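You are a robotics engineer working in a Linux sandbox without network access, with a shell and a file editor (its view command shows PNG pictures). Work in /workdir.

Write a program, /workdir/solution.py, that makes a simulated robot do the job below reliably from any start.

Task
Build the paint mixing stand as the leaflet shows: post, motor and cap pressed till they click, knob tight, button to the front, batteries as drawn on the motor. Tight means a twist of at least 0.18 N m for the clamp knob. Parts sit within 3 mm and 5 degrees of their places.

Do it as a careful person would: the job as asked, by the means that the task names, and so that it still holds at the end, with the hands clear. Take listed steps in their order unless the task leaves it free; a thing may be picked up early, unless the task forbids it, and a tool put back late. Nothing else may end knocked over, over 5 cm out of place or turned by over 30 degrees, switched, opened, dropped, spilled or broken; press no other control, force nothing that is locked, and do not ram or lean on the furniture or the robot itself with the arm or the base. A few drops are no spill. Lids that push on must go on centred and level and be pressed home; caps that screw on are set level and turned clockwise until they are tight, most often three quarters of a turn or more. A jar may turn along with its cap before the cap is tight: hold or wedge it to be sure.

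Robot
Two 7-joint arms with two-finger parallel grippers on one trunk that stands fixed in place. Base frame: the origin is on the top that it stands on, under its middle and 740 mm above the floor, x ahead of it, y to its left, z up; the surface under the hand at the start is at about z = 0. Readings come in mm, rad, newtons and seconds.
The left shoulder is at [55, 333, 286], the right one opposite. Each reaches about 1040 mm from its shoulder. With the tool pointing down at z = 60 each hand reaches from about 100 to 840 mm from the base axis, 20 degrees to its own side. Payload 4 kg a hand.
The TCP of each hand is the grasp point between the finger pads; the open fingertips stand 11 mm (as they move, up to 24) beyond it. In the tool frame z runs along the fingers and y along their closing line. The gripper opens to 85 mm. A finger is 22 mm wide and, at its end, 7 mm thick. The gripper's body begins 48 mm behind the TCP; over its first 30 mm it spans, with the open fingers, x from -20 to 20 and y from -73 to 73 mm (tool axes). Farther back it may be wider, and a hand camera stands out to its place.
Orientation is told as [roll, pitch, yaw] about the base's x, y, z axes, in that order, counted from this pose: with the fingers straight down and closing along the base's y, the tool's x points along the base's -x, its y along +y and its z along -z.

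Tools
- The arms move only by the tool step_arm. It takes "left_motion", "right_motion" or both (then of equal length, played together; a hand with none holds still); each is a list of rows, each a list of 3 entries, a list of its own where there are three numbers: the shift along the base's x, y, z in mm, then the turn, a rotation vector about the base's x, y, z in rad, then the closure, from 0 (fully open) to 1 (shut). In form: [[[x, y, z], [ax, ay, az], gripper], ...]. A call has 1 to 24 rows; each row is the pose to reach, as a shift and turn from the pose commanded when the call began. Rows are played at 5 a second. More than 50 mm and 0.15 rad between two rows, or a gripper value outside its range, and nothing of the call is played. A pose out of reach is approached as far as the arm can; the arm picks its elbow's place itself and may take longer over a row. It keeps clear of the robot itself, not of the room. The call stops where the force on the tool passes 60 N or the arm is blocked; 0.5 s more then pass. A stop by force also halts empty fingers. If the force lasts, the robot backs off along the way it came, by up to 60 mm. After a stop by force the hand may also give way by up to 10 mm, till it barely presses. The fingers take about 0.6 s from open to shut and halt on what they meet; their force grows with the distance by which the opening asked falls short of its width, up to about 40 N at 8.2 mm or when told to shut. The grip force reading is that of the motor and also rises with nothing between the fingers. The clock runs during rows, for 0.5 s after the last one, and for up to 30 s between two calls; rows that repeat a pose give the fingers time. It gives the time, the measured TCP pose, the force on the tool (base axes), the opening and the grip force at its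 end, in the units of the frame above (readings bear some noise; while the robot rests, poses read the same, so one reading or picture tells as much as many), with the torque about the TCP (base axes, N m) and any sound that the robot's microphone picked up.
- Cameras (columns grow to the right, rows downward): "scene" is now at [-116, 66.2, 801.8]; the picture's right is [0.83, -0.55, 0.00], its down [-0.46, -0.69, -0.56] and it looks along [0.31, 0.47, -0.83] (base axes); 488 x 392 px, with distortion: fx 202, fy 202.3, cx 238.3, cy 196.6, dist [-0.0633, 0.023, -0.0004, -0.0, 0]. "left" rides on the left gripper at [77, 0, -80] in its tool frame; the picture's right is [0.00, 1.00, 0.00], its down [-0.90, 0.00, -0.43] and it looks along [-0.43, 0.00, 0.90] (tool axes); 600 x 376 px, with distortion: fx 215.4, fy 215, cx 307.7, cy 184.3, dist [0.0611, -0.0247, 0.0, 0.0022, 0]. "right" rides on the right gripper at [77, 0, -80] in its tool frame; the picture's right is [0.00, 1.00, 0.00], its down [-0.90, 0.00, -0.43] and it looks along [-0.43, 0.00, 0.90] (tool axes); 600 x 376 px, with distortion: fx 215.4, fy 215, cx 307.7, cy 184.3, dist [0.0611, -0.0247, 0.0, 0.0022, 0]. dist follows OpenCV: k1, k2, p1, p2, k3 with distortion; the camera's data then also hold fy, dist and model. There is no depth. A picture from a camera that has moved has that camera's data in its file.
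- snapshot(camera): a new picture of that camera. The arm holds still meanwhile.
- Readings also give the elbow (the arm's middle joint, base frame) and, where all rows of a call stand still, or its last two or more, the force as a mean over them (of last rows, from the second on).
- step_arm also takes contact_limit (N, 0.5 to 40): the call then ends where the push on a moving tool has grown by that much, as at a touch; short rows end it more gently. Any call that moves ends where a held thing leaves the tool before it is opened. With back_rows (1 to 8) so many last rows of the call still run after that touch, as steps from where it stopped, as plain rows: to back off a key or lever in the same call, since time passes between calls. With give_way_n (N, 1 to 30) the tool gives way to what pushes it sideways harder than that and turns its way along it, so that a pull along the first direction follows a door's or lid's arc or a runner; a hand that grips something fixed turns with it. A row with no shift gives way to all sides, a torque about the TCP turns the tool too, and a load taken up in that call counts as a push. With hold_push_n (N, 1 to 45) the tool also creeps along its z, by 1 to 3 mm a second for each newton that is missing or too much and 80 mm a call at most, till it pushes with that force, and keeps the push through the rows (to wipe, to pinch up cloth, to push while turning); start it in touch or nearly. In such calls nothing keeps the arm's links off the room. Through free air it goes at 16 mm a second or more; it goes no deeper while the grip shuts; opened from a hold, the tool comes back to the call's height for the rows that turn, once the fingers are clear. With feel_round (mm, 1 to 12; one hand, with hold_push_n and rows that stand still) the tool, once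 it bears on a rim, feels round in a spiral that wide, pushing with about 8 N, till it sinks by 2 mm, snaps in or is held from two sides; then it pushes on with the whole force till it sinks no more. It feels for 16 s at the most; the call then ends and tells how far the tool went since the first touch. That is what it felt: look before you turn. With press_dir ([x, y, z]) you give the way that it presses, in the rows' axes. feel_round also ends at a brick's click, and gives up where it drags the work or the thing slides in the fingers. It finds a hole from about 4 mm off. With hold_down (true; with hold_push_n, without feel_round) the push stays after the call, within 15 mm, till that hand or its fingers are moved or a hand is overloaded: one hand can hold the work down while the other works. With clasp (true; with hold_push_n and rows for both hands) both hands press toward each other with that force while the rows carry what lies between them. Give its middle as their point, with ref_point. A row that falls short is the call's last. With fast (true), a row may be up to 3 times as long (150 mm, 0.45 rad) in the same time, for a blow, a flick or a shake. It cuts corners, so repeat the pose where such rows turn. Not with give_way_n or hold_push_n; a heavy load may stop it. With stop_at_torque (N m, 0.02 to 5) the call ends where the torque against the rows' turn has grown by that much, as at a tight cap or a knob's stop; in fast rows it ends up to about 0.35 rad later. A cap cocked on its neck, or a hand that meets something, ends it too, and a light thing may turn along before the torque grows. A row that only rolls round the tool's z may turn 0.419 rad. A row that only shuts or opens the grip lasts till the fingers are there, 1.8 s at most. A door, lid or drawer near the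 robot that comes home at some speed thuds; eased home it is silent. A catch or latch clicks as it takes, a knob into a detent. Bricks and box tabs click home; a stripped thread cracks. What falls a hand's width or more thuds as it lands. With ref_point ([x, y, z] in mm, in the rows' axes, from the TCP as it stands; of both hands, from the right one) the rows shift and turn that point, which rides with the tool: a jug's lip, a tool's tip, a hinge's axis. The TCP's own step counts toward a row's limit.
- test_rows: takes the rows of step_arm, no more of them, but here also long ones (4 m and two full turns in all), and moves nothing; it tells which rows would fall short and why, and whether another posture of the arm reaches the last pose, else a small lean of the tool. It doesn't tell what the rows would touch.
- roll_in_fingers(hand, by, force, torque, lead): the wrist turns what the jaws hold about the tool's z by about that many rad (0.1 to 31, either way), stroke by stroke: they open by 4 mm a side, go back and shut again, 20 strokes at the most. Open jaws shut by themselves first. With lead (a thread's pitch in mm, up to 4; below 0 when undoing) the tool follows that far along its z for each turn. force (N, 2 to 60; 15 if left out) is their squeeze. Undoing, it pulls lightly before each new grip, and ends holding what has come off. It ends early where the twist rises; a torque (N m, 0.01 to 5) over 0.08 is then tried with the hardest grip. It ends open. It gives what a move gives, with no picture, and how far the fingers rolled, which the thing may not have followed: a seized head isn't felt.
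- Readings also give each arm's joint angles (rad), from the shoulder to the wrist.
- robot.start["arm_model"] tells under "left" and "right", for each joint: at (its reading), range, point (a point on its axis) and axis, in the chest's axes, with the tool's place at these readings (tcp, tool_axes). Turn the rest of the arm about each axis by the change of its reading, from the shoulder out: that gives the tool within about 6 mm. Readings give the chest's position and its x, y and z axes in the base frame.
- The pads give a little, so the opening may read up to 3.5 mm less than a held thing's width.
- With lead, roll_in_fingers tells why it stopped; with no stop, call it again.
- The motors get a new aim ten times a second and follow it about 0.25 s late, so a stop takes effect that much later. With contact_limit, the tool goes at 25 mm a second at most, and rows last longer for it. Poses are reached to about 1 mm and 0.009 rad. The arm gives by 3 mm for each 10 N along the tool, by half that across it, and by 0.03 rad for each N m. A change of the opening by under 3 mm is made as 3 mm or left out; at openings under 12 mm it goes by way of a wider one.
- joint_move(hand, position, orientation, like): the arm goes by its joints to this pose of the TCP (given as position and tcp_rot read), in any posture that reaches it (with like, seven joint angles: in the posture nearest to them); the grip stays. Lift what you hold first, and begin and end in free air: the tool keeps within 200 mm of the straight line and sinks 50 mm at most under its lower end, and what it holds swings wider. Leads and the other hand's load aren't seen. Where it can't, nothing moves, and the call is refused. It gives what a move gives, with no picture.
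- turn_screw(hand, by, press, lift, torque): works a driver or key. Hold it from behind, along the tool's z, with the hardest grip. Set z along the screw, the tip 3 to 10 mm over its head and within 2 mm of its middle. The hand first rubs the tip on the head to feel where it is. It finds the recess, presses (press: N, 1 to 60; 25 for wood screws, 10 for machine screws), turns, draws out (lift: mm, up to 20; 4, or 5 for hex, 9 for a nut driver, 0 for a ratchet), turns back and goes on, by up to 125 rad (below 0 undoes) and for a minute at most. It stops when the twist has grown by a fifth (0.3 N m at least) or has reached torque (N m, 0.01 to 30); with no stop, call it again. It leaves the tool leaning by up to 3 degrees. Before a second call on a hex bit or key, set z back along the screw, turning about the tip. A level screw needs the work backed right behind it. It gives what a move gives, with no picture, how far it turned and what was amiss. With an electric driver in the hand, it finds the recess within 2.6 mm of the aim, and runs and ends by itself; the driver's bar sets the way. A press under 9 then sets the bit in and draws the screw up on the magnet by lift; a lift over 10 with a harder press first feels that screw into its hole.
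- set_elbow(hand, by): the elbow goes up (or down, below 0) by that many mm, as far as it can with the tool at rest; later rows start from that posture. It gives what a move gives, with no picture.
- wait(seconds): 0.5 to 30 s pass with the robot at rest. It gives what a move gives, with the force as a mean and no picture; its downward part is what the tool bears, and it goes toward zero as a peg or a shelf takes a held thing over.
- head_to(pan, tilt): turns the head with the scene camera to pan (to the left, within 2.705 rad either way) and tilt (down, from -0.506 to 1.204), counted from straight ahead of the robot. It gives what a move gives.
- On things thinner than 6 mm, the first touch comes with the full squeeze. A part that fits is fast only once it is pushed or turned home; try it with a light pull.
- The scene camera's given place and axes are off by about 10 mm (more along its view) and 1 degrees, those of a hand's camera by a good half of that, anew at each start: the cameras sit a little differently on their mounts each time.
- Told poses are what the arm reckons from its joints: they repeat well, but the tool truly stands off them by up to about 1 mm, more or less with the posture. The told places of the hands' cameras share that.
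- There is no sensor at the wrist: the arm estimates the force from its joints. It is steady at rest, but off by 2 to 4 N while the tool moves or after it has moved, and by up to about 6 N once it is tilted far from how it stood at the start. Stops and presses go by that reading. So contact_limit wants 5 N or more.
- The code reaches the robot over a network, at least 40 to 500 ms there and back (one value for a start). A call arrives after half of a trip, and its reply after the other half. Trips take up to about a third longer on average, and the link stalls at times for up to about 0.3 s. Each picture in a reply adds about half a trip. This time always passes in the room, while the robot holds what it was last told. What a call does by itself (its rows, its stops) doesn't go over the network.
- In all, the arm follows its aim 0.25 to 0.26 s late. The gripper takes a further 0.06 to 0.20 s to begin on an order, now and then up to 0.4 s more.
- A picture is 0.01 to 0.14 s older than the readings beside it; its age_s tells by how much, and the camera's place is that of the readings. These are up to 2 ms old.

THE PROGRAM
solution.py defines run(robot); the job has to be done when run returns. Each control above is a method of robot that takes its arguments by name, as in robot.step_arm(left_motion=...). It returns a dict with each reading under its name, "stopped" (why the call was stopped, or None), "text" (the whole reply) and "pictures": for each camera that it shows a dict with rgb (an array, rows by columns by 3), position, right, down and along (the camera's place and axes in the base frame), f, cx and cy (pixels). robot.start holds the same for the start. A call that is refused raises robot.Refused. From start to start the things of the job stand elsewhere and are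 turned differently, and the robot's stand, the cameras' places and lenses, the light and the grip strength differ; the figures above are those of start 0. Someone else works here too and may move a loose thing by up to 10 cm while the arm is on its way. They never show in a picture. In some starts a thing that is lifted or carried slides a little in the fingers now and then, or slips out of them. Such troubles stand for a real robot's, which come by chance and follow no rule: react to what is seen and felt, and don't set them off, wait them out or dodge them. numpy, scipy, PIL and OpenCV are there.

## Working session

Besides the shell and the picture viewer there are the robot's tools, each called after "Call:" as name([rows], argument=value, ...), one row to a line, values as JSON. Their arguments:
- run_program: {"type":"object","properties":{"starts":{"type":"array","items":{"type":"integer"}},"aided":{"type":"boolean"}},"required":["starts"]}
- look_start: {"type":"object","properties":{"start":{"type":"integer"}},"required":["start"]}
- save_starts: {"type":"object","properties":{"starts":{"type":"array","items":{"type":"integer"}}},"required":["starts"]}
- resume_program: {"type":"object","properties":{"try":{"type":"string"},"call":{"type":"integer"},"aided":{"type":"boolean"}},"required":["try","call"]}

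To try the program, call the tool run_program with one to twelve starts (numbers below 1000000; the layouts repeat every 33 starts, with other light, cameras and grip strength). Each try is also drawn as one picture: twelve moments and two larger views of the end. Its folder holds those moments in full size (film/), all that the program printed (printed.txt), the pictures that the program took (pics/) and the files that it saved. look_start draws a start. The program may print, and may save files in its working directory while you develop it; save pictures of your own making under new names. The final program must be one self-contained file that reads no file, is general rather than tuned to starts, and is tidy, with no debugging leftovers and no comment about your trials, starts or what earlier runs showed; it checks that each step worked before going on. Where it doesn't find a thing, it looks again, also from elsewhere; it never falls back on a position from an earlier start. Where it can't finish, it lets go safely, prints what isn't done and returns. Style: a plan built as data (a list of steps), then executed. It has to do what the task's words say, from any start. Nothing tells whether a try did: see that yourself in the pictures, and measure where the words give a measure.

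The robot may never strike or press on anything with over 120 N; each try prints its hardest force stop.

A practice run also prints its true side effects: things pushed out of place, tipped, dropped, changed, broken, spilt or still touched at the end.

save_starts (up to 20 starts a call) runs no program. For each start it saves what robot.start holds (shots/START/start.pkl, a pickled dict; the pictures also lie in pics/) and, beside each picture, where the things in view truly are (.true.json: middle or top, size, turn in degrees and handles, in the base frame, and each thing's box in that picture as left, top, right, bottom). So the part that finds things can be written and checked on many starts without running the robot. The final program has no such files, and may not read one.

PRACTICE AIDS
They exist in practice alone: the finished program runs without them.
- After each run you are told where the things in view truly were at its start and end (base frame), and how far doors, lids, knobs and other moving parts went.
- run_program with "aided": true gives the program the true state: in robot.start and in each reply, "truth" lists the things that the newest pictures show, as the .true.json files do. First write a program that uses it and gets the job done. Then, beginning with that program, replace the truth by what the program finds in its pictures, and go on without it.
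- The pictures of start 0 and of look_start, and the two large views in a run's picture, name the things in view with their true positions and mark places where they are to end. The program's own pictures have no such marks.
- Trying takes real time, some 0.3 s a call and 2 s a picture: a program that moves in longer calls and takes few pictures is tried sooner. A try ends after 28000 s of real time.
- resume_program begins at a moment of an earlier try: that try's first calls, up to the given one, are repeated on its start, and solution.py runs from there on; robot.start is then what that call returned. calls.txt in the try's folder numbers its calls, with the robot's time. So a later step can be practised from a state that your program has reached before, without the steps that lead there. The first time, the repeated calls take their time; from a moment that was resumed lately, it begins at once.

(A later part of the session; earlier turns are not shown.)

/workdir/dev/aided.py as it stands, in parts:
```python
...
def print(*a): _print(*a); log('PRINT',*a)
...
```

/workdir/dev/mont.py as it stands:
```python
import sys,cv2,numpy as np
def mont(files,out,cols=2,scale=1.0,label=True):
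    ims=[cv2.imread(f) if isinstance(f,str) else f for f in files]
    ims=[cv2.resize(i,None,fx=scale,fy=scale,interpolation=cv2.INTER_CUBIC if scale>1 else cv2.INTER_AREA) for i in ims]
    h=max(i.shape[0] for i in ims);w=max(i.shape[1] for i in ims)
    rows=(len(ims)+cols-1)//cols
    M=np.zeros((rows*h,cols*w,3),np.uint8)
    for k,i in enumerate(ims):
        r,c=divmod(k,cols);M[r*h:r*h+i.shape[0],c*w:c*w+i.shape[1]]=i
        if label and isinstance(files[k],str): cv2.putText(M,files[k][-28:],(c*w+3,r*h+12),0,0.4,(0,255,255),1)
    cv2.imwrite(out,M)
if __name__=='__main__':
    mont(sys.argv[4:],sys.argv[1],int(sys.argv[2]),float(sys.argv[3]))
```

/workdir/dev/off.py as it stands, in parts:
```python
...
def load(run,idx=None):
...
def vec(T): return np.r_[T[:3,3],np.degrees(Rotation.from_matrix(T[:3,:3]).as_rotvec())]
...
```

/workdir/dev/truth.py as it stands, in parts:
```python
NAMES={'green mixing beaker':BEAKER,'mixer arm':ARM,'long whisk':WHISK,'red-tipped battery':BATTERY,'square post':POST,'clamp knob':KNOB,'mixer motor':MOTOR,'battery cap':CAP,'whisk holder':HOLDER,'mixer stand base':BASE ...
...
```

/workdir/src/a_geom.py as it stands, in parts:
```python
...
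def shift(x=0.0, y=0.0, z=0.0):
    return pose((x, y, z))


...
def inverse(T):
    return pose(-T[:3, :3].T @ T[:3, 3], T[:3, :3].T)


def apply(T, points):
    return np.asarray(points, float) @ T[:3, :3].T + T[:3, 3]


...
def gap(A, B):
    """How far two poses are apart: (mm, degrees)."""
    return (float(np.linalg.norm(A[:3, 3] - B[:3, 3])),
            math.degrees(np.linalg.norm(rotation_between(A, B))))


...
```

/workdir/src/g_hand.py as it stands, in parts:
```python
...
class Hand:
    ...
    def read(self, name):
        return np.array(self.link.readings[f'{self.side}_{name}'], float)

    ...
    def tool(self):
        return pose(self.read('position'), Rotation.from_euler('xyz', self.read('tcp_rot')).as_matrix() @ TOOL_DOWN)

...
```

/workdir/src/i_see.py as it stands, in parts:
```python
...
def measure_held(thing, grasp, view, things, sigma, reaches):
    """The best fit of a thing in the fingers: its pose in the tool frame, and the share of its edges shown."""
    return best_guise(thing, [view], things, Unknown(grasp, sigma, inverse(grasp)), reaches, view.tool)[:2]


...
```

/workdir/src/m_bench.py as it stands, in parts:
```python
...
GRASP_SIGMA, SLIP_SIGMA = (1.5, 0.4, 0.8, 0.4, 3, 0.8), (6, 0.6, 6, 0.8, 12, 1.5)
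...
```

Call:
run_program(starts=[4,22,12,19,9,28], aided=true)

```text
start 4: the program ran to its end; ended at 961 s after 376 calls; force stops 0; side effects: none; picture: runs/018_start4/film.png
truly, at the start (base frame, mm): green mixing beaker middle [92.0, 137.0, 39.0], turned 30.0 degrees; mixer arm middle [188.0, 209.0, 10.0], turned -88.0 degrees; long whisk middle [323.0, -40.0, 101.0], turned -103.0 degrees; red-tipped battery middle [146.0, 366.0, 25.0], turned 104.0 degrees; red-tipped battery middle [335.0, 11.0, 31.0], turned -103.0 degrees; square post middle [396.0, 365.0, 14.0], turned -94.0 degrees; clamp knob middle [203.0, 321.0, 10.0], turned -109.0 degrees; mixer motor middle [204.0, 398.0, 51.0], turned -127.0 degrees; battery cap middle [247.0, -76.0, 12.0], turned -77.0 degrees; whisk holder middle [334.0, 6.0, 74.0], turned -103.0 degrees; orange spinner arm middle [335.0, -140.0, 13.0], turned 0.0 degrees; mixer leaflet middle [575.0, 192.0, 133.0], turned -92.0 degrees; blue spinner arm middle [335.0, -205.0, 13.0], turned 0.0 degrees; mixer stand base middle [295.0, 225.0, 24.0], turned -90.0 degrees; canvas peg middle [185.0, -140.0, 15.0], turned -90.0 degrees; canvas peg middle [185.0, -195.0, 15.0], turned -90.0 degrees
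truly, at the end (base frame, mm): green mixing beaker middle [296.0, 185.0, 57.0], turned 14.0 degrees; mixer arm middle [295.0, 235.0, 138.0], turned -90.0 degrees; red-tipped battery middle [177.0, 332.0, 7.0], turned -89.0 degrees; red-tipped battery middle [336.0, 11.0, 31.0], turned -103.0 degrees; square post middle [295.0, 285.0, 86.0], turned -90.0 degrees; clamp knob middle [295.0, 285.0, 152.0], turned -126.0 degrees; mixer motor middle [294.0, 185.0, 194.0], turned -90.0 degrees; battery cap middle [247.0, -76.0, 12.0], turned -77.0 degrees; square canvas middle [345.0, -565.0, 43.0], turned -90.0 degrees; canvas rest middle [345.0, -565.0, 18.0], turned -90.0 degrees; slotted hub middle [200.0, -425.0, 15.0], turned -90.0 degrees
left battery: a move was stopped: stopped in row 3 (left hand): the held thing left the tool; the commanded pose is now the measured one
left battery: the grip on the battery reads 0.0 mm
left battery: the grip on the battery reads 0.0 mm
left battery: there is no way to bring the left battery to its place
left battery: there is no way to bring the left battery to its place
left battery: there is no way to bring the left battery to its place
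left battery: there is no way to bring the left battery to its place
left battery: there is no way to bring the left battery to its place
Not done: left battery, right battery, cap

start 22: the program ran to its end; ended at 821 s after 308 calls; force stops 0; side effects: none; picture: runs/018_start22/film.png
truly, at the start (base frame, mm): green mixing beaker middle [400.0, 130.0, 39.0], turned 86.0 degrees; mixer arm middle [134.0, 185.0, 10.0], turned -95.0 degrees; long whisk middle [327.0, -137.0, 101.0], turned -102.0 degrees; red-tipped battery middle [316.0, 281.0, 25.0], turned -168.0 degrees; red-tipped battery middle [338.0, -86.0, 31.0], turned -102.0 degrees; square post middle [402.0, 283.0, 68.0], turned -126.0 degrees; clamp knob middle [349.0, 369.0, 10.0], turned -92.0 degrees; mixer motor middle [244.0, 281.0, 51.0], turned -85.0 degrees; battery cap middle [131.0, -83.0, 12.0], turned 113.0 degrees; whisk holder middle [337.0, -91.0, 74.0], turned -102.0 degrees; mixer leaflet middle [549.0, 91.0, 133.0], turned -89.0 degrees; orange spinner arm middle [335.0, -240.0, 13.0], turned 0.0 degrees; mixer stand base middle [295.0, 124.0, 24.0], turned -90.0 degrees; blue spinner arm middle [335.0, -305.0, 13.0], turned 0.0 degrees; canvas peg middle [185.0, -240.0, 15.0], turned -90.0 degrees; canvas peg middle [185.0, -295.0, 15.0], turned -90.0 degrees
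truly, at the end (base frame, mm): green mixing beaker middle [296.0, 85.0, 57.0], turned 69.0 degrees; mixer arm middle [295.0, 135.0, 138.0], turned -90.0 degrees; long whisk middle [294.0, 86.0, 101.0], turned 154.0 degrees; square post middle [295.0, 185.0, 86.0], turned 180.0 degrees; clamp knob middle [295.0, 185.0, 152.0], turned -106.0 degrees; mixer motor middle [294.0, 85.0, 194.0], turned -90.0 degrees; battery cap middle [294.0, 85.0, 249.0], turned 90.0 degrees; square canvas middle [345.0, -665.0, 43.0], turned -90.0 degrees; canvas rest middle [345.0, -665.0, 18.0], turned -90.0 degrees; slotted hub middle [200.0, -525.0, 15.0], turned -90.0 degrees; spinner base middle [310.0, -440.0, 40.0], turned -90.0 degrees; spinner leaflet middle [569.0, -440.0, 133.0], turned -90.0 degrees; thumb nut middle [185.0, -440.0, 7.0], turned -90.0 degrees
The paint mixing stand is built.

start 12: the program ran to its end; ended at 797 s after 240 calls; force stops 0; side effects: ms mixer is still touched; picture: runs/018_start12/film.png
truly, at the start (base frame, mm): green mixing beaker middle [369.0, -16.0, 39.0], turned 163.0 degrees; mixer arm middle [21.0, 184.0, 10.0], turned -139.0 degrees; long whisk middle [285.0, -67.0, 101.0], turned -90.0 degrees; red-tipped battery middle [285.0, -15.0, 31.0], turned -90.0 degrees; square post middle [339.0, 381.0, 14.0], turned 20.0 degrees; clamp knob middle [144.0, 352.0, 10.0], turned -113.0 degrees; mixer motor middle [134.0, 235.0, 51.0], turned -61.0 degrees; battery cap middle [178.0, -86.0, 12.0], turned -179.0 degrees; mixer leaflet middle [532.0, 145.0, 133.0], turned -90.0 degrees; whisk holder middle [285.0, -20.0, 74.0], turned -90.0 degrees; orange spinner arm middle [285.0, -190.0, 13.0], turned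 0.0 degrees; spinner leaflet middle [519.0, -390.0, 133.0], turned -90.0 degrees; blue spinner arm middle [285.0, -255.0, 13.0], turned 0.0 degrees; mixer stand base middle [245.0, 174.0, 24.0], turned -90.0 degrees; canvas peg middle [135.0, -190.0, 15.0], turned -90.0 degrees; spinner base middle [260.0, -390.0, 40.0], turned -90.0 degrees
truly, at the end (base frame, mm): green mixing beaker middle [246.0, 135.0, 57.0], turned 53.0 degrees; mixer arm middle [245.0, 185.0, 138.0], turned -91.0 degrees; long whisk middle [245.0, 135.0, 101.0], turned -3.0 degrees; red-tipped battery middle [76.0, -8.0, 25.0], turned 120.0 degrees; red-tipped battery middle [286.0, -16.0, 31.0], turned -91.0 degrees; square post middle [245.0, 235.0, 86.0], turned -90.0 degrees; clamp knob middle [245.0, 235.0, 152.0], turned 149.0 degrees; mixer motor middle [134.0, 234.0, 81.0], turned -60.0 degrees; battery cap middle [178.0, -86.0, 12.0], turned -179.0 degrees; mixer stand base middle [245.0, 174.0, 24.0], turned -90.0 degrees; whisk holder middle [285.0, -21.0, 74.0], turned -91.0 degrees; mixer leaflet middle [532.0, 145.0, 133.0], turned -90.0 degrees; canvas peg middle [135.0, -190.0, 15.0], turned -90.0 degrees
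motor: there is no way to bring the motor to its place
motor: there is no way to bring the motor to its place
motor: the right hand has no clear path
motor: the right hand has no clear path
motor: the right hand has no clear path
motor: the right hand has no clear path
motor: the right hand has no clear path
motor: the right hand has no clear path
Not done: motor, left battery, right battery, cap

start 19: the program ran to its end; ended at 998 s after 377 calls; force stops 0; side effects: none; picture: runs/018_start19/film.png
truly, at the start (base frame, mm): green mixing beaker middle [117.0, 52.0, 39.0], turned 165.0 degrees; mixer arm middle [135.0, 205.0, 10.0], turned -102.0 degrees; long whisk middle [369.0, -154.0, 101.0], turned -67.0 degrees; red-tipped battery middle [147.0, -17.0, 25.0], turned 117.0 degrees; red-tipped battery middle [348.0, -107.0, 31.0], turned -67.0 degrees; square post middle [388.0, 354.0, 14.0], turned -137.0 degrees; clamp knob middle [218.0, 338.0, 10.0], turned -140.0 degrees; mixer motor middle [259.0, 260.0, 19.0], turned 78.0 degrees; battery cap middle [195.0, -118.0, 12.0], turned -6.0 degrees; whisk holder middle [350.0, -111.0, 74.0], turned -67.0 degrees; orange spinner arm middle [335.0, -240.0, 13.0], turned 0.0 degrees; mixer leaflet middle [567.0, 59.0, 133.0], turned -86.0 degrees; blue spinner arm middle [335.0, -305.0, 13.0], turned 0.0 degrees; spinner leaflet middle [569.0, -440.0, 133.0], turned -90.0 degrees; mixer stand base middle [295.0, 124.0, 24.0], turned -90.0 degrees; canvas peg middle [185.0, -240.0, 15.0], turned -90.0 degrees
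truly, at the end (base frame, mm): green mixing beaker middle [295.0, 85.0, 57.0], turned -13.0 degrees; mixer arm middle [295.0, 135.0, 138.0], turned -91.0 degrees; long whisk middle [294.0, 86.0, 101.0], turned -90.0 degrees; square post middle [295.0, 185.0, 86.0], turned -90.0 degrees; clamp knob middle [295.0, 185.0, 152.0], turned -163.0 degrees; mixer motor middle [293.0, 85.0, 194.0], turned -91.0 degrees; battery cap middle [294.0, 85.0, 249.0], turned -91.0 degrees; square canvas middle [345.0, -665.0, 43.0], turned -90.0 degrees; canvas rest middle [345.0, -665.0, 18.0], turned -90.0 degrees; slotted hub middle [200.0, -525.0, 15.0], turned -90.0 degrees; spinner base middle [310.0, -440.0, 40.0], turned -90.0 degrees; spinner leaflet middle [569.0, -440.0, 133.0], turned -90.0 degrees; thumb nut middle [185.0, -440.0, 7.0], turned -90.0 degrees
The paint mixing stand is built.

start 9: the program ran to its end; ended at 1439 s after 529 calls; force stops 0; side effects: none; picture: runs/018_start9/film.png
truly, at the start (base frame, mm): green mixing beaker middle [398.0, 14.0, 39.0], turned 6.0 degrees; mixer arm middle [56.0, 198.0, 10.0], turned -76.0 degrees; long whisk middle [336.0, -158.0, 101.0], turned -111.0 degrees; red-tipped battery middle [188.0, -2.0, 25.0], turned -127.0 degrees; red-tipped battery middle [354.0, -109.0, 31.0], turned -111.0 degrees; square post middle [406.0, 255.0, 14.0], turned -105.0 degrees; clamp knob middle [157.0, 311.0, 10.0], turned -129.0 degrees; mixer motor middle [246.0, 276.0, 19.0], turned 146.0 degrees; battery cap middle [207.0, -144.0, 12.0], turned -68.0 degrees; mixer leaflet middle [569.0, 120.0, 133.0], turned -90.0 degrees; mixer stand base middle [295.0, 124.0, 24.0], turned -90.0 degrees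; spinner leaflet middle [569.0, -440.0, 133.0], turned -90.0 degrees; whisk holder middle [353.0, -114.0, 74.0], turned -111.0 degrees; orange spinner arm middle [335.0, -240.0, 13.0], turned 0.0 degrees; blue spinner arm middle [335.0, -305.0, 13.0], turned 0.0 degrees; spinner base middle [310.0, -440.0, 40.0], turned -90.0 degrees
truly, at the end (base frame, mm): green mixing beaker middle [297.0, 85.0, 57.0], turned -62.0 degrees; mixer arm middle [295.0, 135.0, 138.0], turned -91.0 degrees; long whisk middle [294.0, 85.0, 101.0], turned 103.0 degrees; red-tipped battery middle [188.0, -2.0, 25.0], turned -127.0 degrees; red-tipped battery middle [355.0, -110.0, 31.0], turned -111.0 degrees; square post middle [295.0, 185.0, 86.0], turned -90.0 degrees; clamp knob middle [295.0, 185.0, 152.0], turned -31.0 degrees; mixer motor middle [548.0, -110.0, 20.0], turned 180.0 degrees; battery cap middle [207.0, -144.0, 12.0], turned -68.0 degrees; square canvas middle [345.0, -665.0, 43.0], turned -90.0 degrees; canvas rest middle [345.0, -665.0, 18.0], turned -90.0 degrees; slotted hub middle [200.0, -525.0, 15.0], turned -90.0 degrees; spinner base middle [310.0, -440.0, 40.0], turned -90.0 degrees; spinner leaflet middle [569.0, -440.0, 133.0], turned -90.0 degrees; thumb nut middle [185.0, -440.0, 7.0], turned -90.0 degrees
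beaker: the grip on the beaker reads 63.7 mm
beaker: a move was stopped: stopped in row 3 (right hand): the held thing left the tool; the commanded pose is now the measured one
knob: the knob has been moved
whisk: the whisk stays 3.4 mm over its seat
motor: a move was stopped: stopped in row 4 (right hand): the held thing left the tool; the commanded pose is now the measured one
motor: there is no way to bring the motor to its place
motor: there is no way to bring the motor to its place
motor: there is no way to bring the motor to its place
motor: there is no way to bring the motor to its place
motor: there is no way to bring the motor to its place
motor: there is no way to bring the motor to its place
motor: there is no way to bring the motor to its place
Not done: motor, left battery, right battery, cap

start 28: the program ran to its end; ended at 964 s after 356 calls; force stops 0; side effects: none; picture: runs/018_start28/film.png
truly, at the start (base frame, mm): green mixing beaker middle [132.0, 43.0, 39.0], turned 169.0 degrees; mixer arm middle [437.0, 268.0, 10.0], turned 91.0 degrees; long whisk middle [417.0, -103.0, 101.0], turned -64.0 degrees; red-tipped battery middle [62.0, 120.0, 25.0], turned 76.0 degrees; red-tipped battery middle [394.0, -56.0, 31.0], turned -64.0 degrees; square post middle [375.0, 329.0, 68.0], turned -94.0 degrees; clamp knob middle [198.0, 258.0, 10.0], turned -69.0 degrees; mixer motor middle [284.0, 297.0, 19.0], turned -126.0 degrees; battery cap middle [141.0, -98.0, 12.0], turned -93.0 degrees; mixer leaflet middle [569.0, 120.0, 133.0], turned -90.0 degrees; whisk holder middle [396.0, -61.0, 74.0], turned -64.0 degrees; orange spinner arm middle [335.0, -240.0, 13.0], turned 0.0 degrees; mixer stand base middle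 [295.0, 125.0, 24.0], turned -90.0 degrees; blue spinner arm middle [335.0, -305.0, 13.0], turned 0.0 degrees; spinner leaflet middle [569.0, -440.0, 133.0], turned -90.0 degrees; canvas peg middle [185.0, -240.0, 15.0], turned -90.0 degrees
truly, at the end (base frame, mm): green mixing beaker middle [295.0, 85.0, 57.0], turned 26.0 degrees; mixer arm middle [295.0, 135.0, 138.0], turned -91.0 degrees; long whisk middle [295.0, 85.0, 101.0], turned -46.0 degrees; square post middle [295.0, 185.0, 86.0], turned 180.0 degrees; clamp knob middle [295.0, 185.0, 152.0], turned -130.0 degrees; mixer motor middle [293.0, 85.0, 194.0], turned -90.0 degrees; battery cap middle [294.0, 85.0, 249.0], turned -90.0 degrees; square canvas middle [345.0, -665.0, 43.0], turned -90.0 degrees; canvas rest middle [345.0, -665.0, 18.0], turned -90.0 degrees; slotted hub middle [200.0, -525.0, 15.0], turned -90.0 degrees; spinner base middle [310.0, -440.0, 40.0], turned -90.0 degrees; spinner leaflet middle [569.0, -440.0, 133.0], turned -90.0 degrees; thumb nut middle [185.0, -440.0, 7.0], turned -90.0 degrees
cap: the cap has been moved
The paint mixing stand is built.
```

```bash
cd /workdir; f=runs/018_start4/log.txt; n=$(grep -n "held thing left" $f | head -1 | cut -d: -f1); sed -n "$((n-12)),\$p" $f | grep -v "^#.*step_ . [0-9][0-9] " | cut -c1-230 | head -60
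```

```text
  [69] STAND 1 0.77 base [1.8 1.2 0.9] l0.0/0 arm [ 0.6  0.8 -0.1] l0.5/0 motor [1.4 1.4 0.3] l0.0/0 post [0.8 1.  0.8] l0.2/0
LABEL {'left battery': 1, 'right battery': -1}
PLAN battery  l30/30:1.9 1s
#270 t734 joint r   [ 320.9 -598.8  389.7] [  -0.1   -0.1 -134.5] F [ 0.1 -0.5  1. ] w 84.7 0.2
  [70] SEE battery [145.7 366.6  25. ] y-158.3 l0.0 0.67/28 0.69/28 TRUE [146.0, 366.0, 25.0] 104.0 0 0.0
#273 t740 step_ l 3 {'contact_limit': 9} [172.3 377.1  93.7] [   0.2  -30.2 -158.5] F [-0.5 -0.1  1.2] w 27.6 0.1
  [71] SEE battery [145.7 365.7  25. ] y-158.2 l0.0 0.77/36 0.77/36 TRUE [146.0, 366.0, 25.0] 104.0 0 0.0
#275 t742 step_ l 3 {'contact_limit': 9} [157.8 370.4  66.6] [   0.2  -29.8 -158.4] F [-0.2 -0.5  2. ] w 27.6 0.0
#276 t743 step_ l 2  [157.8 370.4  66.5] [   0.2  -29.8 -158.4] F [-0.1 -0.6  2.2] w 13.7 36.8
#277 t744 step_ l 3  [158.4 370.6  96.6] [   0.2  -29.8 -158.4] F [-1.8 -1.6 -0.1] w 0.0 29.6 stopped in row 3 (left hand): the held thing left the tool; the commanded pose is now the measured one
PRINT left battery: a move was stopped: stopped in row 3 (left hand): the held thing left the tool; the commanded pose is now the measured one
#278 t746 step_ l 2  [158.4 370.6  96.6] [   0.2  -29.8 -158.4] F [-1.7 -1.7 -0.1] w 27.9 0.1
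#279 t748 step_ l 9  [158.3 370.2 396.3] [   0.2  -29.6 -158.4] F [-1.3 -0.6  0.2] w 27.9 0.1
#286 t765 joint l   [208.5 259.  298.5] [ -0.1 -28.  119.9] F [-1.5 -0.3 -0.3] w 85.1 0.1
#289 t772 joint l   [207.6 472.7 298.5] [   0.   -27.7 -119.9] F [-0.8 -1.1  0.5] w 85.1 0.1
WORLD base [296.8 226.2  24. ] y-89.1 l0.0 | leaflet [574.7 193.1 131.3] y-91.7 l0.0 | holder [334.4   6.9  74. ] y-103.2 l0.0 | arm [295.6 235.8 138.3] y-90.1 l0.5 | motor [295.4 186.4 193.3] y-89.7 l0.0 | beaker [297.5 186.4  57
PLAN battery  l45/45:1.6 l15/15:2.3 3s
  [76] SEE battery [147.9 409.    6.8] y-179.9 l90.0 0.69/22 0.68/20 TRUE [148.0, 409.0, 7.0] 178.0 90 -1.0
#293 t781 step_ l 3 {'contact_limit': 9} [149.5 467.1  48.4] [  0.3 -45.2 -92.6] F [-0.1  0.1  2.2] w 27.6 0.0
  [77] SEE battery [147.8 409.1   6.8] y-179.6 l90.0 0.74/24 0.71/24 TRUE [148.0, 409.0, 7.0] 178.0 90 -1.0
#295 t783 step_ l 3 {'contact_limit': 9} [148.8 445.8  27.4] [  0.2 -45.2 -91.8] F [-0.7  1.5  2.1] w 27.6 0.1
#296 t785 step_ l 2  [148.8 445.9  27.4] [  0.2 -45.2 -91.9] F [-0.8  0.2  2. ] w 0.0 30.3
#297 t786 step_ l 2  [148.8 445.9  27.4] [  0.2 -45.2 -91.9] F [-0.8  0.2  2. ] w 27.9 0.0
#298 t788 step_ l 6  [149.3 500.   80.2] [ -0.1 -44.9 -90.9] F [-0.5 -2.2  1. ] w 27.9 0.0
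PRINT left battery: the grip on the battery reads 0.0 mm
#299 t790 step_ l 5  [149.1 500.  200.3] [ -0.1 -44.9 -90.9] F [ 0.1 -0.5  0.9] w 27.9 0.1
#300 t792 step_ l 6  [209.6 515.6 249.7] [   0.2  -27.9 -120.1] F [-1.3 -0.4  0.1] w 85.1 0.0
#303 t799 joint l   [209.1 303.1 249.1] [ -0.2 -28.1 120.2] F [-0.5 -0.4 -2. ] w 85.1 0.1
WORLD base [296.8 226.2  24. ] y-89.1 l0.0 | leaflet [574.7 193.1 131.3] y-91.7 l0.0 | holder [334.4   6.9  74. ] y-103.2 l0.0 | arm [295.6 235.8 138.3] y-90.1 l0.5 | motor [295.4 186.4 193.3] y-89.7 l0.0 | beaker [297.5 186.4  57
PLAN battery  l45/45:1.6 l15/15:2.3 3s
#311 t823 joint l   [153.6 491.7  79.9] [ -0.3 -45.1 -94.8] F [-1.4 -1.4  0.7] w 27.2 0.0
  [82] SEE battery [146.4 401.1   6.8] y171.7 l90.0 0.78/22 0.78/22 TRUE [147.0, 401.0, 7.0] 176.0 90 -2.0
#313 t825 step_ l 3 {'contact_limit': 9} [152.3 459.4  48.5] [  0.3 -45.  -95.7] F [-0.3  0.2  2.1] w 27.2 0.0
  [83] SEE battery [146.7 401.3   6.8] y171.7 l90.0 0.74/24 0.74/24 TRUE [147.0, 401.0, 7.0] 176.0 90 -2.0
#315 t827 step_ l 3 {'contact_limit': 9} [150.4 438.   26.4] [  0.3 -45.1 -95.7] F [-0.7 -0.2  1.5] w 27.2 0.0
#316 t828 step_ l 2  [150.2 437.8  26.3] [  0.3 -45.1 -95.7] F [-0.2 -0.3  1.3] w 0.0 27.0 stopped in row 2 (left hand): the held thing left the tool; the commanded pose is now the measured one
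#317 t830 step_ l 2  [150.2 437.8  26.3] [  0.3 -45.1 -95.7] F [-0.2 -0.2  1.4] w 27.9 0.1
#318 t832 step_ l 6  [154.2 491.6  80.5] [  0.3 -45.  -95.2] F [ 0.4 -0.7  0.6] w 27.9 0.1
PRINT left battery: the grip on the battery reads 0.0 mm
#319 t833 step_ l 5  [154.4 491.5 199.9] [  0.3 -44.8 -95.2] F [0.4 0.6 0.6] w 27.9 0.0
#320 t835 step_ l 6  [208.8 508.3 250.1] [   0.   -28.  -120.1] F [-1.2 -0.8 -0.6] w 85.1 0.1
#328 t853 joint l   [270.  401.1 250.5] [ -0.1 -27.8 180. ] F [-0.8  0.1 -0.9] w 85.1 0.1
WORLD base [296.8 226.2  24. ] y-89.1 l0.0 | leaflet [574.7 193.1 131.3] y-91.7 l0.0 | holder [334.4   6.9  74. ] y-103.2 l0.0 | arm [295.6 235.8 138.3] y-90.1 l0.5 | motor [295.4 186.4 193.3] y-89.7 l0.0 | beaker [297.5 186.4  57
PLAN battery  0s
PLAN battery  0s
PRINT left battery: there is no way to bring the left battery to its place
#330 t856 step_ l 4  [299.5 332.6 250.7] [ -0.2 -27.9 180. ] F [-1.9 -0.1  0.7] w 85.1 0.0
#333 t862 joint l   [176.6 456.2 250. ] [  0.2 -28.2 -90.3] F [ 1.9 -0.6  0.3] w 85.1 0.1
#337 t872 joint l   [176.  209.5 250.5] [ -0.4 -27.8  90.3] F [ 0.4  0.3 -2.6] w 85.1 0.1
#340 t882 joint l   [220.9 410.1 264.5] [ 0.3 17.8 59.9] F [-1.3  0.1  1.9] w 85.1 0.0
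WORLD base [296.8 226.2  24. ] y-89.1 l0.0 | leaflet [574.7 193.1 131.3] y-91.7 l0.0 | holder [334.4   6.9  74. ] y-103.2 l0.0 | arm [295.6 235.8 138.3] y-90.1 l0.5 | motor [295.4 186.4 193.3] y-89.7 l0.0 | beaker [297.5 186.4  57
PLAN battery  0s
PRINT left battery: there is no way to bring the left battery to its place
#342 t884 step_ l 2  [220.9 410.2 264.6] [-0.1 18.1 60.3] F [-0.8 -0.6  1.5] w 85.1 0.0
#347 t896 step_ l 4  [175.9 455.1 250.4] [ -0.1 -28.  -89.9] F [-1.   0.   1.6] w 85.1 0.2
#348 t898 joint l   [175.9 455.  250. ] [ -0.2 -27.9 -89.8] F [-0.9  0.2  1.8] w 85.1 0.1
#352 t909 joint l   [176.6 208.6 250. ] [ -0.3 -28.   90. ] F [-0.7  1.2 -0.8] w 85.1 0.0
WORLD base [296.8 226.2  24. ] y-89.1 l0.0 | leaflet [574.7 193.1 131.3] y-91.7 l0.0 | holder [334.4   6.9  74. ] y-103.2 l0.0 | arm [295.6 235.8 138.3] y-90.1 l0.5 | motor [295.4 186.4 193.3] y-89.7 l0.0 | beaker [297.5 186.4  57
PLAN battery  0s
PRINT left battery: there is no way to bring the left battery to its place
```

```bash
cd /workdir; f=runs/018_start9/log.txt; for n in $(grep -n "^PRINT" $f | head -5 | cut -d: -f1); do echo ----; sed -n "$((n-8)),$((n))p" $f | cut -c1-215; done
```

```text
----
#90 t253 joint r   [398.7  13.3 146.5] [  0.   -0.3 159. ] F [ 0.6 -0.8 -1.4] w 71.0 0.1
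  [27] SEE beaker [398.7  13.8  39. ] y159.2 l0.0 0.72/63 0.73/63 TRUE [398.0, 14.0, 39.0] 6.0 0 0.0
#92 t256 step_ r 3 {'contact_limit': 9} [398.1  13.9 101.2] [ -0.1   0.1 159. ] F [ 1.2 -1.4 -0.2] w 71.0 0.0
  [28] SEE beaker [398.4  13.4  39. ] y159.1 l0.0 0.85/93 0.83/93 TRUE [398.0, 14.0, 39.0] 6.0 0 0.0
#94 t259 step_ r 3 {'contact_limit': 9} [398.3  12.9  72. ] [ -0.2   0.1 159. ] F [-0.3 -0.5  0. ] w 71.0 0.0
#95 t261 step_ r 2  [398.3  13.4  71.7] [  0.1   0.1 159. ] F [-0.9 -1.2 -0.2] w 63.7 0.0
#96 t263 step_ r 2  [398.4  13.6  71.4] [  0.1   0.1 159. ] F [-1.  -1.3 -0.3] w 71.0 0.1
#97 t265 step_ r 6  [398.7  13.5 147.5] [  0.1   0.1 159. ] F [-0.3 -1.5 -0.9] w 71.0 0.1
PRINT beaker: the grip on the beaker reads 63.7 mm
----
#110 t298 step_ r 18  [399.7  13.1 146.4] [  0.2   0.3 165.2] F [ 0.  -1.5  0.4] w 71.0 0.0
#111 t300 joint r   [399.6  12.9 146.6] [  0.    0.1 165.1] F [-0.7 -2.3 -0.8] w 71.0 0.0
  [33] SEE beaker [398.7  13.1  39. ] y166.0 l0.0 0.69/63 0.69/63 TRUE [398.0, 14.0, 39.0] 5.0 0 0.0
#113 t303 step_ r 3 {'contact_limit': 9} [398.7  12.9 101.7] [  0.1   0.  166.1] F [ 0.1 -1.8 -0.1] w 71.0 0.0
  [34] SEE beaker [398.4  12.9  39. ] y166.1 l0.0 0.76/91 0.78/91 TRUE [398.0, 14.0, 39.0] 5.0 0 0.0
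#115 t306 step_ r 3 {'contact_limit': 9} [397.7  13.2  71.3] [  0.1   0.  166.1] F [ 0.5 -1.5  0.2] w 71.0 0.1
#116 t307 step_ r 2  [397.6  13.3  72.1] [ -0.1   0.1 166.1] F [ 0.3 -1.7  0.7] w 56.7 8.9
#117 t309 step_ r 3  [398.   13.1 102. ] [ -0.2   0.1 166.1] F [-0.1 -0.8 -1.5] w 54.9 0.1 stopped in row 3 (right hand): the held thing left the tool; the commanded pose is now the measured one
PRINT beaker: a move was stopped: stopped in row 3 (right hand): the held thing left the tool; the commanded pose is now the measured one
----
#203 t484 step_ r 4  [279.3 -40.6 199.7] [   0.   -16.6 -150.5] F [ 0.1 -2.  -1. ] w 44.1 0.1
#204 t489 step_ r 18  [ 319.4 -600.4  389.7] [  0.   -0.1 125.9] F [-0.4 -2.   1. ] w 85.0 0.1
#205 t492 joint r   [ 319.2 -600.   389.5] [  0.1   0.  126. ] F [-0.1 -1.3  0.2] w 85.0 0.0
#206 t496 step_ l 14  [473.6 358.2 289. ] [  -0.3    0.2 -179. ] F [-1.7 -1.  -0.4] w 44.8 0.0
#207 t500 step_ l 18  [254.1 -55.9 105.1] [  0.1  -0.1 103.7] F [-0.9 -0.6  0.8] w 44.8 0.0
#208 t503 joint l   [254.1 -55.7 105.2] [ -0.1   0.  103.7] F [-1.6  1.4  0.3] w 44.8 0.1
  [58] BARE knob 0.90
#210 t505 step_ l 2  [254.1 -55.7 105.1] [ -0.1   0.  103.7] F [-1.6  1.3  0.4] w 44.8 0.1
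PRINT knob: the knob has been moved
----
#278 t826 step_ r 5 {'contact_limit': 6} [293.5  82.1 181.2] [   0.2   11.1 -105.8] F [-1.  -1.5  1.1] w 22.4 39.1 stopped in row 5 (right 
  hold_on whisk proud 3.5 off [0.2 0.6]
  enter whisk proud 3.5 off [0.2 0.6]
#279 t828 step_ r 8 {'hold_push_n': 8} [293.5  82.  181.1] [   0.2   11.3 -105.8] F [-1.9 -3.7  8.2] w 22.4 38.6
  hold_on whisk proud 3.4 off [0.2 1. ]
#280 t831 step_ r 8 {'hold_push_n': 15} [293.6  81.9 181.1] [   0.1   11.4 -105.8] F [-2.8 -5.3 13.9] w 22.4 38.5
  hold_on whisk proud 3.4 off [0.3 1.2]
#281 t835 step_ r 18  [293.1  81.8 313.4] [  -0.1   11.  -105.8] F [ 0.5 -1.3 -1.3] w 22.4 39.2
PRINT whisk: the whisk stays 3.4 mm over its seat
----
  [90] SEE motor [ 456.1 -165.4   51. ] y-0.5 l0.0 0.75/82 0.75/83 TRUE [456.0, -166.0, 51.0] 0.0 0 0.0
#339 t977 step_ r 3 {'contact_limit': 9} [ 455.9 -165.8  122.4] [  0.    0.2 -90.4] F [-1.2 -2.2  0.9] w 56.3 0.1
  [91] SEE motor [ 456.  -165.2   51. ] y-0.1 l0.0 0.77/108 0.77/108 TRUE [456.0, -166.0, 51.0] 0.0 0 0.0
#341 t979 step_ r 3 {'contact_limit': 9} [ 455.7 -165.3   91.6] [  0.    0.2 -89.9] F [-1.5 -1.9  0.7] w 56.3 0.1
#342 t981 step_ r 2  [ 455.7 -165.1   92.8] [  0.    0.2 -89.9] F [-1.1 -1.7  0.7] w 42.0 39.0
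#343 t982 step_ r 3  [ 455.7 -165.4  122.7] [  0.    0.2 -89.9] F [-1.6 -1.4 -1.4] w 42.0 39.7
  [92] HELD motor [ 456.  -165.4   80.8] y0.2 l0.2 0.82 0.82 slid [-0.1  0.2  0.5] [-0.1 -0.1 -0.1] TRUE [456.0, -166.0, 81.0] 0.0 0 30.0
#345 t984 step_ r 21  [ 455.4 -164.6  220.8] [  0.2   0.3 -89.9] F [-1.4 -1.3  1.1] w 22.4 0.1 stopped in row 4 (right hand): the held thing left the tool; the commanded pose is now the measured one
PRINT motor: a move was stopped: stopped in row 4 (right hand): the held thing left the tool; the commanded pose is now the measured one
```

```bash
cd /workdir; for s in 4 9; do echo == $s; grep -h "HELD\|held thing left\|^PLAN" runs/018_start$s/log.txt | sed 's/HELD \([a-z]*\) \[[^]]*\] y[-0-9.]* l[0-9.]*/\1/; s/TRUE.*//; s/^#\([0-9]* t[0-9]*\).*held thing left.*/SLIP \1/' | awk '{k=$2; if(k!=p||$1=="PLAN"||$1=="SLIP"||n++%2==0)print; p=k}' | cut -c1-80 | tr -s ' ' | paste -sd'|' | cut -c1-3600; done
```

```text
== 4
PLAN post l30/57:1.9 6s| [22] post 0.81 0.82 slid [-1.4 0.3 0.6] [-0.1 -0.2 0.1] | [24] post 0.74 0.63 slid [-0.5 0.2 0.1] [-0.1 -0.4 0.1] | [26] post 0.72 0.63 slid [-0.6 0.2 0.2] [-0. -0.4 0. ] | [28] post 0.78 0.66 slid [-0.9 0.2 0.4] [-0.1 -0.6 0. ] |PLAN beaker r0/0:3.3 0s| [33] beaker 0.81 0.81 slid [0.1 0.6 1.9] [0.3 0.1 0. ] | [35] beaker 0.87 0.88 slid [0.3 0.6 1.8] [0.3 0.1 0.1] |PLAN arm r0/0:3.1 0s| [40] arm 0.79 0.79 slid [0.3 0.5 0.9] [ 0.1 0.5 -0. ] | [42] arm 0.71 0.71 slid [0.2 0.4 1.2] [-0.1 0.2 -0.2] |PLAN knob r0/0:2.5 0s| [47] knob 0.62 0.68 slid [-1.2 0.4 1.1] [-0.1 1.1 -0.3] |PLAN whisk r12/12:2.5 1s| [52] whisk 0.69 0.71 slid [-0.3 0.2 0.5] [-0.1 -0. -0. ] | [54] whisk 0.64 0.66 slid [-0.4 -0. 0.4] [-0.2 0.3 -0.2] |PLAN motor r30/30:2.6 r0/0:3.1 11s| [59] motor 0.79 0.78 slid [ 0.4 -0. -0.8] [ 0.1 0.4 -0.1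] |PLAN motor r0/0:3.1 0s| [64] motor 0.80 0.80 slid [-0.3 0.2 0.6] [ 0.1 -0.4 0. ] | [66] motor 0.84 0.88 slid [-0.7 0.4 4.1] [ 0.1 -0. 0. ] |PLAN battery l30/30:1.9 1s|SLIP 277 t744|PRINT left battery: a move was stopped: stopped in row 3 (left hand): the held t|PLAN battery l45/45:1.6 l15/15:2.3 3s|PLAN battery l45/45:1.6 l15/15:2.3 3s|SLIP 316 t828|PLAN battery 0s|PLAN battery 0s|PLAN battery 0s|PLAN battery 0s|PLAN battery 0s|PLAN battery 0s
== 9
PLAN post l30/57:1.8 6s| [22] post 0.70 0.76 slid [-0.9 0.2 0.4] [-0.1 -0.9 0. ] | [24] post 0.76 0.51 slid [ 0.1 0.1 -0.2] [-0. -0.9 0.1] |PLAN beaker r0/0:3.3 0s|PLAN beaker r0/0:3.3 0s|SLIP 117 t309|PRINT beaker: a move was stopped: stopped in row 3 (right hand): the held thing |PLAN beaker l0/0:3.3 0s| [41] beaker 0.83 0.83 slid [-0.9 0.3 1.1] [ 0.2 -0.5 0.2] | [43] beaker 0.88 0.89 slid [-1.2 0.3 1.6] [ 0.1 -0.2 0.3] |PLAN arm r15/15:2.9 0s| [48] arm 0.79 0.79 slid [0.8 0.3 0.3] [ 0.1 -0.1 -0.3] | [50] arm 0.79 0.80 slid [0.5 0.5 5.7] [-0.4 -0.9 -0.1] |PLAN knob r15/15:3.1 l0/0:3.0 2s| [55] knob 0.63 0.58 slid [-0.5 0.3 0.4] [-0.2 0.3 0.2] |PLAN knob l0/0:3.0 0s|PLAN knob l0/0:3.0 0s| [65] knob 0.59 0.54 slid [-0.7 0. -0.2] [ 0. 2.8 -0.3] | [67] knob 0.64 0.64 slid [-1.1 0.1 0.5] [ 0. 3.3 -0.4] |PLAN whisk r12/12:2.5 1s| [72] whisk 0.58 0.37 slid [-1.2 0.2 0.2] [0. 0. 0.1] | [74] whisk 0.74 0.75 slid [-1.3 0.2 -0.4] [0.1 0.7 0.1] | [76] whisk 0.56 0.64 slid [-0.3 0.2 0.7] [-0.1 0.7 -0. ] |PLAN whisk r12/12:2.5 1s| [81] whisk 0.66 0.71 slid [ 0. 0.2 -0.8] [ 0.1 0.7 -0.1] | [83] whisk 0.74 0.74 slid [-0.2 0.2 -0.5] [ 0.1 0.8 -0.1] |PLAN motor l42/57:2.1 r0/0:3.3 10s| [88] motor 0.52 0.83 slid [-3. -0.3 3.8] [-0.3 8.3 -0. ] |PLAN motor r0/0:3.3 0s|SLIP 345 t984|PRINT motor: a move was stopped: stopped in row 4 (right hand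): the held thing l|PLAN motor 0s|PLAN motor 0s|PLAN motor 0s|PLAN motor 0s|PLAN motor 0s|PLAN motor 0s|PLAN motor 0s|PLAN motor 0s|PLAN motor 0s|PLAN motor 0s|PLAN motor 0s|PLAN motor 0s|PLAN motor 0s|PLAN motor 0s
```

```bash
cd /workdir; f=runs/018_start9/log.txt; n=$(grep -n "knob has been moved" $f | cut -d: -f1); sed -n "$((n-18)),$((n-8))p;$((n+1)),$((n+12))p" $f | cut -c1-170 | grep -v "^#.*step_ . [0-9][0-9] "; f=runs/018_start28/log.txt; n=$(grep -n "cap has been moved" $f | cut -d: -f1); sed -n "$((n-4)),$((n+14))p" $f | cut -c1-170 | grep -v "^#"; grep -h "^PLAN\|^PRINT" runs/018_start12/log.txt | uniq | cut -c1-100
```

```text
  [55] HELD knob [156.9 310.3  39.4] y135.1 l0.5 0.63 0.58 slid [-0.5  0.3  0.4] [-0.2  0.3  0.2] TRUE [156.0, 311.0, 40.0] -129.0 0 30.0
#195 t469 step_ r 4  [222.5 366.2  63.3] [ -0.2 -15.  135.1] F [-0.3 -1.2 -0.3] w 30.1 38.9
  [56] HELD knob [255.3 -55.1  38.5] y-149.9 l1.1 0.55 0.44 slid [0.1 0.3 1.5] [-0.1  1.7 -0.2] TRUE [253.0, -55.0, 37.0] -45.0 2 27.0
#198 t476 step_ r 3 {'contact_limit': 8} [260.3 -51.8  40.6] [  -0.3  -16.5 -150. ] F [ 0.  -1.8  1.2] w 29.0 39.2
#199 t478 step_ r 6 {'contact_limit': 5} [260.8 -51.6  37. ] [  -0.3  -16.5 -150. ] F [-0.3 -2.   1.4] w 29.0 39.0 stopped in row 6 (right 
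#200 t480 step_ r 2  [260.7 -51.7  37. ] [  -0.3  -16.5 -150. ] F [-0.5 -2.   1.2] w 44.1 0.0
#201 t482 step_ r 5  [279.4 -41.3 109.2] [  -0.3  -16.4 -150. ] F [ 0.2 -1.8 -0.8] w 44.1 0.0
  [57] SEE knob [254.2 -55.8   9.5] y-151.4 l0.0 0.84/32 0.85/31 TRUE [253.0, -55.0, 10.0] -45.0 0 0.0
PLAN knob  l0/0:3.0 0s
#203 t484 step_ r 4  [279.3 -40.6 199.7] [   0.   -16.6 -150.5] F [ 0.1 -2.  -1. ] w 44.1 0.1
#211 t507 step_ l 4  [254.  -56.2 195.6] [ -0.2   0.  103.7] F [-0.8 -0.4 -1.2] w 44.8 0.1
#212 t508 step_ l 4  [251.3 -51.7 281.9] [  0.2   0.  120. ] F [-0.5 -0.9 -1.1] w 84.7 0.0
#220 t528 joint l   [201.9 -25.3 276.3] [  0.  -14.  -30.1] F [-2.3 -0.2  0.3] w 84.7 0.0
WORLD base [296.3 124.3  24. ] y-90.0 l0.0 | leaflet [568.1 119.5 131.3] y-90.1 l0.0 | holder [ 352.3 -114.5   74. ] y-110.9 l0.0 | arm [296.  134.  138.2] y-90.0 l0.0 | 
PLAN knob  l0/0:3.0 0s
#223 t536 step_ l 4  [305.4 -24.2 104.6] [ -0.2  -0.1 107.5] F [-1.6 -1.5  0.6] w 44.8 0.0
  [63] SEE knob [305.6 -24.3   9.5] y108.4 l0.0 0.81/33 0.81/33 TRUE [306.0, -24.0, 10.0] -46.0 0 0.0
  [87] BARE cap 0.95
PRINT cap: the cap has been moved
WORLD base [295.6 124.9  24. ] y-90.1 l0.0 | leaflet [568.1 120.4 131.3] y-90.1 l0.0 | holder [396.3 -60.3  74. ] y-64.2 l0.0 | arm [294.6 134.6 138.1] y-90.8 l0.3 | moto
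PLAN cap  l0/0:2.1 0s
  [92] SEE cap [226.7 -51.4  12.2] y102.2 l0.0 0.72/39 0.72/39 TRUE [227.0, -51.0, 12.0] -79.0 0 0.0
  [93] SEE cap [227.6 -51.3  12.2] y101.3 l0.0 0.74/49 0.74/49 TRUE [227.0, -51.0, 12.0] -79.0 0 0.0
PLAN post  r30/57:1.5 6s
PLAN beaker  r0/0:3.3 0s
PLAN arm  r0/0:2.7 0s
PLAN knob  l42/42:2.6 r0/0:3.0 2s
PLAN knob  r0/0:3.0 0s
PLAN whisk  r12/12:2.5 1s
PLAN motor  30s
PRINT motor: there is no way to bring the motor to its place
PLAN motor  31s
PRINT motor: there is no way to bring the motor to its place
PLAN motor  r30/30:1.8 l0/0:3.2 10s
PRINT motor: the right hand has no clear path
PRINT Not done: motor, left battery, right battery, cap
```

```bash
cd /workdir; cat > dev/q5.py <<'E'
exec(open('dev/off.py').read())
for run,idx in (('018_start9',[48,50,72,73,74,75,76,81,83,88]),('018_start4',[47,52,54,64,66])):
  for v in load(run,idx):
    L=v.d['load'];T=v.things;held=min([t for t in T if t.kind.name==L[0] and not t.fitted],key=lambda t:np.linalg.norm(t.middle-v.tool[:3,3]))
    g=min(held.kind.grips,key=lambda g:sum(gap(inverse(g.tool),L[2])));held.pose=v.tool@L[2];out=[]
    down=-v.tool[2,:3]
    for dz in (0,3,6,9):
        G,s=measure_held(held,shift(*down*dz)@inverse(g.tool),v,T,(1.0,0.4,0.9,0.4,2.5,0.8),(5,3,2,2));d=G@g.tool
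        out.append('%.2f x%.1f z%.1f r%.1f |'%(s,d[0,3],d[2,3],vec(d)[4]))
    G,s=measure_held(held,inverse(g.tool),v,T,SLIP_SIGMA,(24, 16, 10, 6, 4, 2.5, 2));d=G@g.tool
    c=[x for x in v.truth if NAMES.get(x['name']) is held.kind]
    tz=np.round(np.array(c[0]['centre'])-apply(v.tool@inverse(g.tool),held.kind.middle),1) if c else ''
    print(v.n,L[0],*out,'wide %.2f x%.1f z%.1f r%.1f'%(s,d[0,3],d[2,3],vec(d)[4]),tz)
E
python dev/q5.py; f=runs/017_start4/log.txt; n=$(grep -n "held thing left" $f | head -1 | cut -d: -f1); sed -n "$((n-4)),${n}p" $f | cut -c1-150
```

```text
48 arm 0.79 x0.8 z0.3 r-0.1 | 0.79 x0.8 z0.3 r-0.1 | 0.50 x0.1 z4.4 r1.3 | 0.49 x-0.6 z5.0 r2.2 | wide 0.79 x0.8 z0.3 r-0.1 [-1.3  0.4  0.5]
50 arm 0.50 x1.7 z1.7 r-2.8 | 0.78 x0.3 z5.5 r-0.6 | 0.79 x0.5 z5.7 r-0.8 | 0.80 x0.5 z5.7 r-0.9 | wide 0.80 x0.5 z5.7 r-0.9 [-0.6  2.2 -5.8]
72 whisk 0.60 x-1.0 z0.0 r-0.2 | 0.61 x-2.0 z1.5 r-0.1 | 0.40 x-1.7 z5.5 r-1.1 | 0.32 x-1.8 z8.8 r-1.5 | wide 0.37 x-3.5 z4.2 r-8.1 [-0.6  1.3 -0.5]
73 whisk 0.73 x-1.2 z-0.6 r0.6 | 0.67 x-1.9 z1.4 r-0.1 | 0.54 x-2.5 z5.7 r-3.3 | 0.36 x-1.9 z8.6 r-1.4 | wide 0.72 x-1.1 z-0.9 r0.9 [-1.5 -0.6 -0.4]
74 whisk 0.74 x-1.0 z-0.6 r0.4 | 0.72 x-2.0 z1.5 r-0.0 | 0.54 x-3.1 z5.4 r-0.8 | 0.37 x-1.8 z8.6 r-1.5 | wide 0.75 x-1.2 z-0.8 r0.9 [-0.6 -1.1 -0.2]
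75 whisk 0.72 x-1.2 z-0.8 r0.8 | 0.70 x-2.0 z1.5 r-0.0 | 0.44 x-1.1 z5.5 r-0.8 | 0.34 x-1.0 z9.4 r-1.3 | wide 0.72 x-1.1 z-1.0 r1.1 [-1.2 -0.7  0.3]
76 whisk 0.56 x-0.3 z0.8 r0.6 | 0.62 x-0.9 z3.0 r-0.7 | 0.61 x-2.2 z4.5 r-0.1 | 0.55 x-2.9 z8.0 r-2.1 | wide 0.64 x-1.7 z3.0 r0.8 [ 0.2  0.5 -2.8]
81 whisk 0.68 x0.2 z-1.1 r0.6 | 0.61 x-0.6 z2.3 r0.5 | 0.44 x1.4 z6.4 r-1.3 | 0.46 x2.2 z9.0 r-2.1 | wide 0.71 x0.9 z-2.0 r0.4 [-1.5  0.4 -0. ]
83 whisk 0.73 x-0.1 z-0.6 r0.7 | 0.70 x-0.9 z0.6 r1.0 | 0.48 x1.4 z6.0 r-1.2 | 0.49 x1.8 z9.3 r-1.9 | wide 0.74 x0.3 z-1.1 r0.6 [-1.9  0.8 -0.1]
88 motor 0.51 x-2.0 z1.3 r0.9 | 0.59 x-2.9 z2.8 r2.6 | 0.64 x-3.6 z3.7 r2.7 | 0.58 x-4.4 z4.7 r2.8 | wide 0.83 x-3.0 z3.8 r8.3 [-0.3 -7.3 -1.8]
47 knob 0.62 x-1.0 z1.3 r0.2 | 0.63 x-0.9 z2.2 r-1.8 | 0.46 x-1.2 z4.2 r-4.7 | 0.38 x2.2 z9.5 r1.2 | wide 0.68 x10.1 z2.6 r-27.6 [-1.3 -1.1 -0.6]
52 whisk 0.70 x-0.3 z0.5 r-0.1 | 0.70 x-1.2 z1.9 r-0.1 | 0.46 x-2.5 z5.4 r-0.9 | 0.49 x-3.3 z9.0 r-2.1 | wide 0.71 x-0.9 z1.3 r0.1 [-0.4 -1.4 -0.9]
54 whisk 0.64 x-0.3 z0.3 r0.1 | 0.62 x-1.5 z1.8 r0.2 | 0.41 x-2.4 z5.5 r-0.9 | 0.39 x-3.2 z8.7 r-2.2 | wide 0.66 x-1.1 z1.0 r0.5 [-0.1 -2.2 -0.8]
64 motor 0.80 x-0.3 z0.6 r-0.3 | 0.80 x-0.5 z0.8 r-0.3 | 0.27 x-0.5 z6.0 r-1.2 | 0.38 x0.4 z7.8 r-2.3 | wide 0.80 x-0.3 z0.6 r-0.4 [-1.1  0.6 -0.1]
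66 motor 0.57 x-0.2 z0.2 r0.4 | 0.88 x-0.9 z4.3 r0.1 | 0.88 x-1.1 z4.6 r0.2 | 0.42 x-1.3 z7.7 r-0.3 | wide 0.88 x-1.1 z4.5 r0.2 [-2.2 -0.4 -4. ]
#195 t387 step_ r 3 {'contact_limit': 9} [189.3 210.2  24.7] [ -0.1  -0.1 -87.2] F [-2.3  0.3  1.6] w 56.0 0.1
#196 t388 step_ r 2  [189.4 210.2  24.7] [ -0.1  -0.1 -87.3] F [-1.   1.3  2.4] w 42.0 36.9
#197 t390 step_ r 3  [188.8 210.7  55.8] [ -0.2  -0.1 -87.3] F [ 0.   0.7 -1.8] w 42.0 36.7
  [43] HELD arm [189.2 210.2  40.1] y-87.3 l0.2 0.73 0.73 slid [-0.4  0.3  0.8] [-0.2 -0.1  0. ] TRUE [188.0, 209.0, 41.0] -87.0 0 31.0
#199 t392 step_ r 14  [189.  209.9 222.5] [ -0.1   0.  -87.3] F [-1.1  1.6 -0.8] w 22.0 0.1 heard: thud stopped in row 6 (right hand): the held thing 
```

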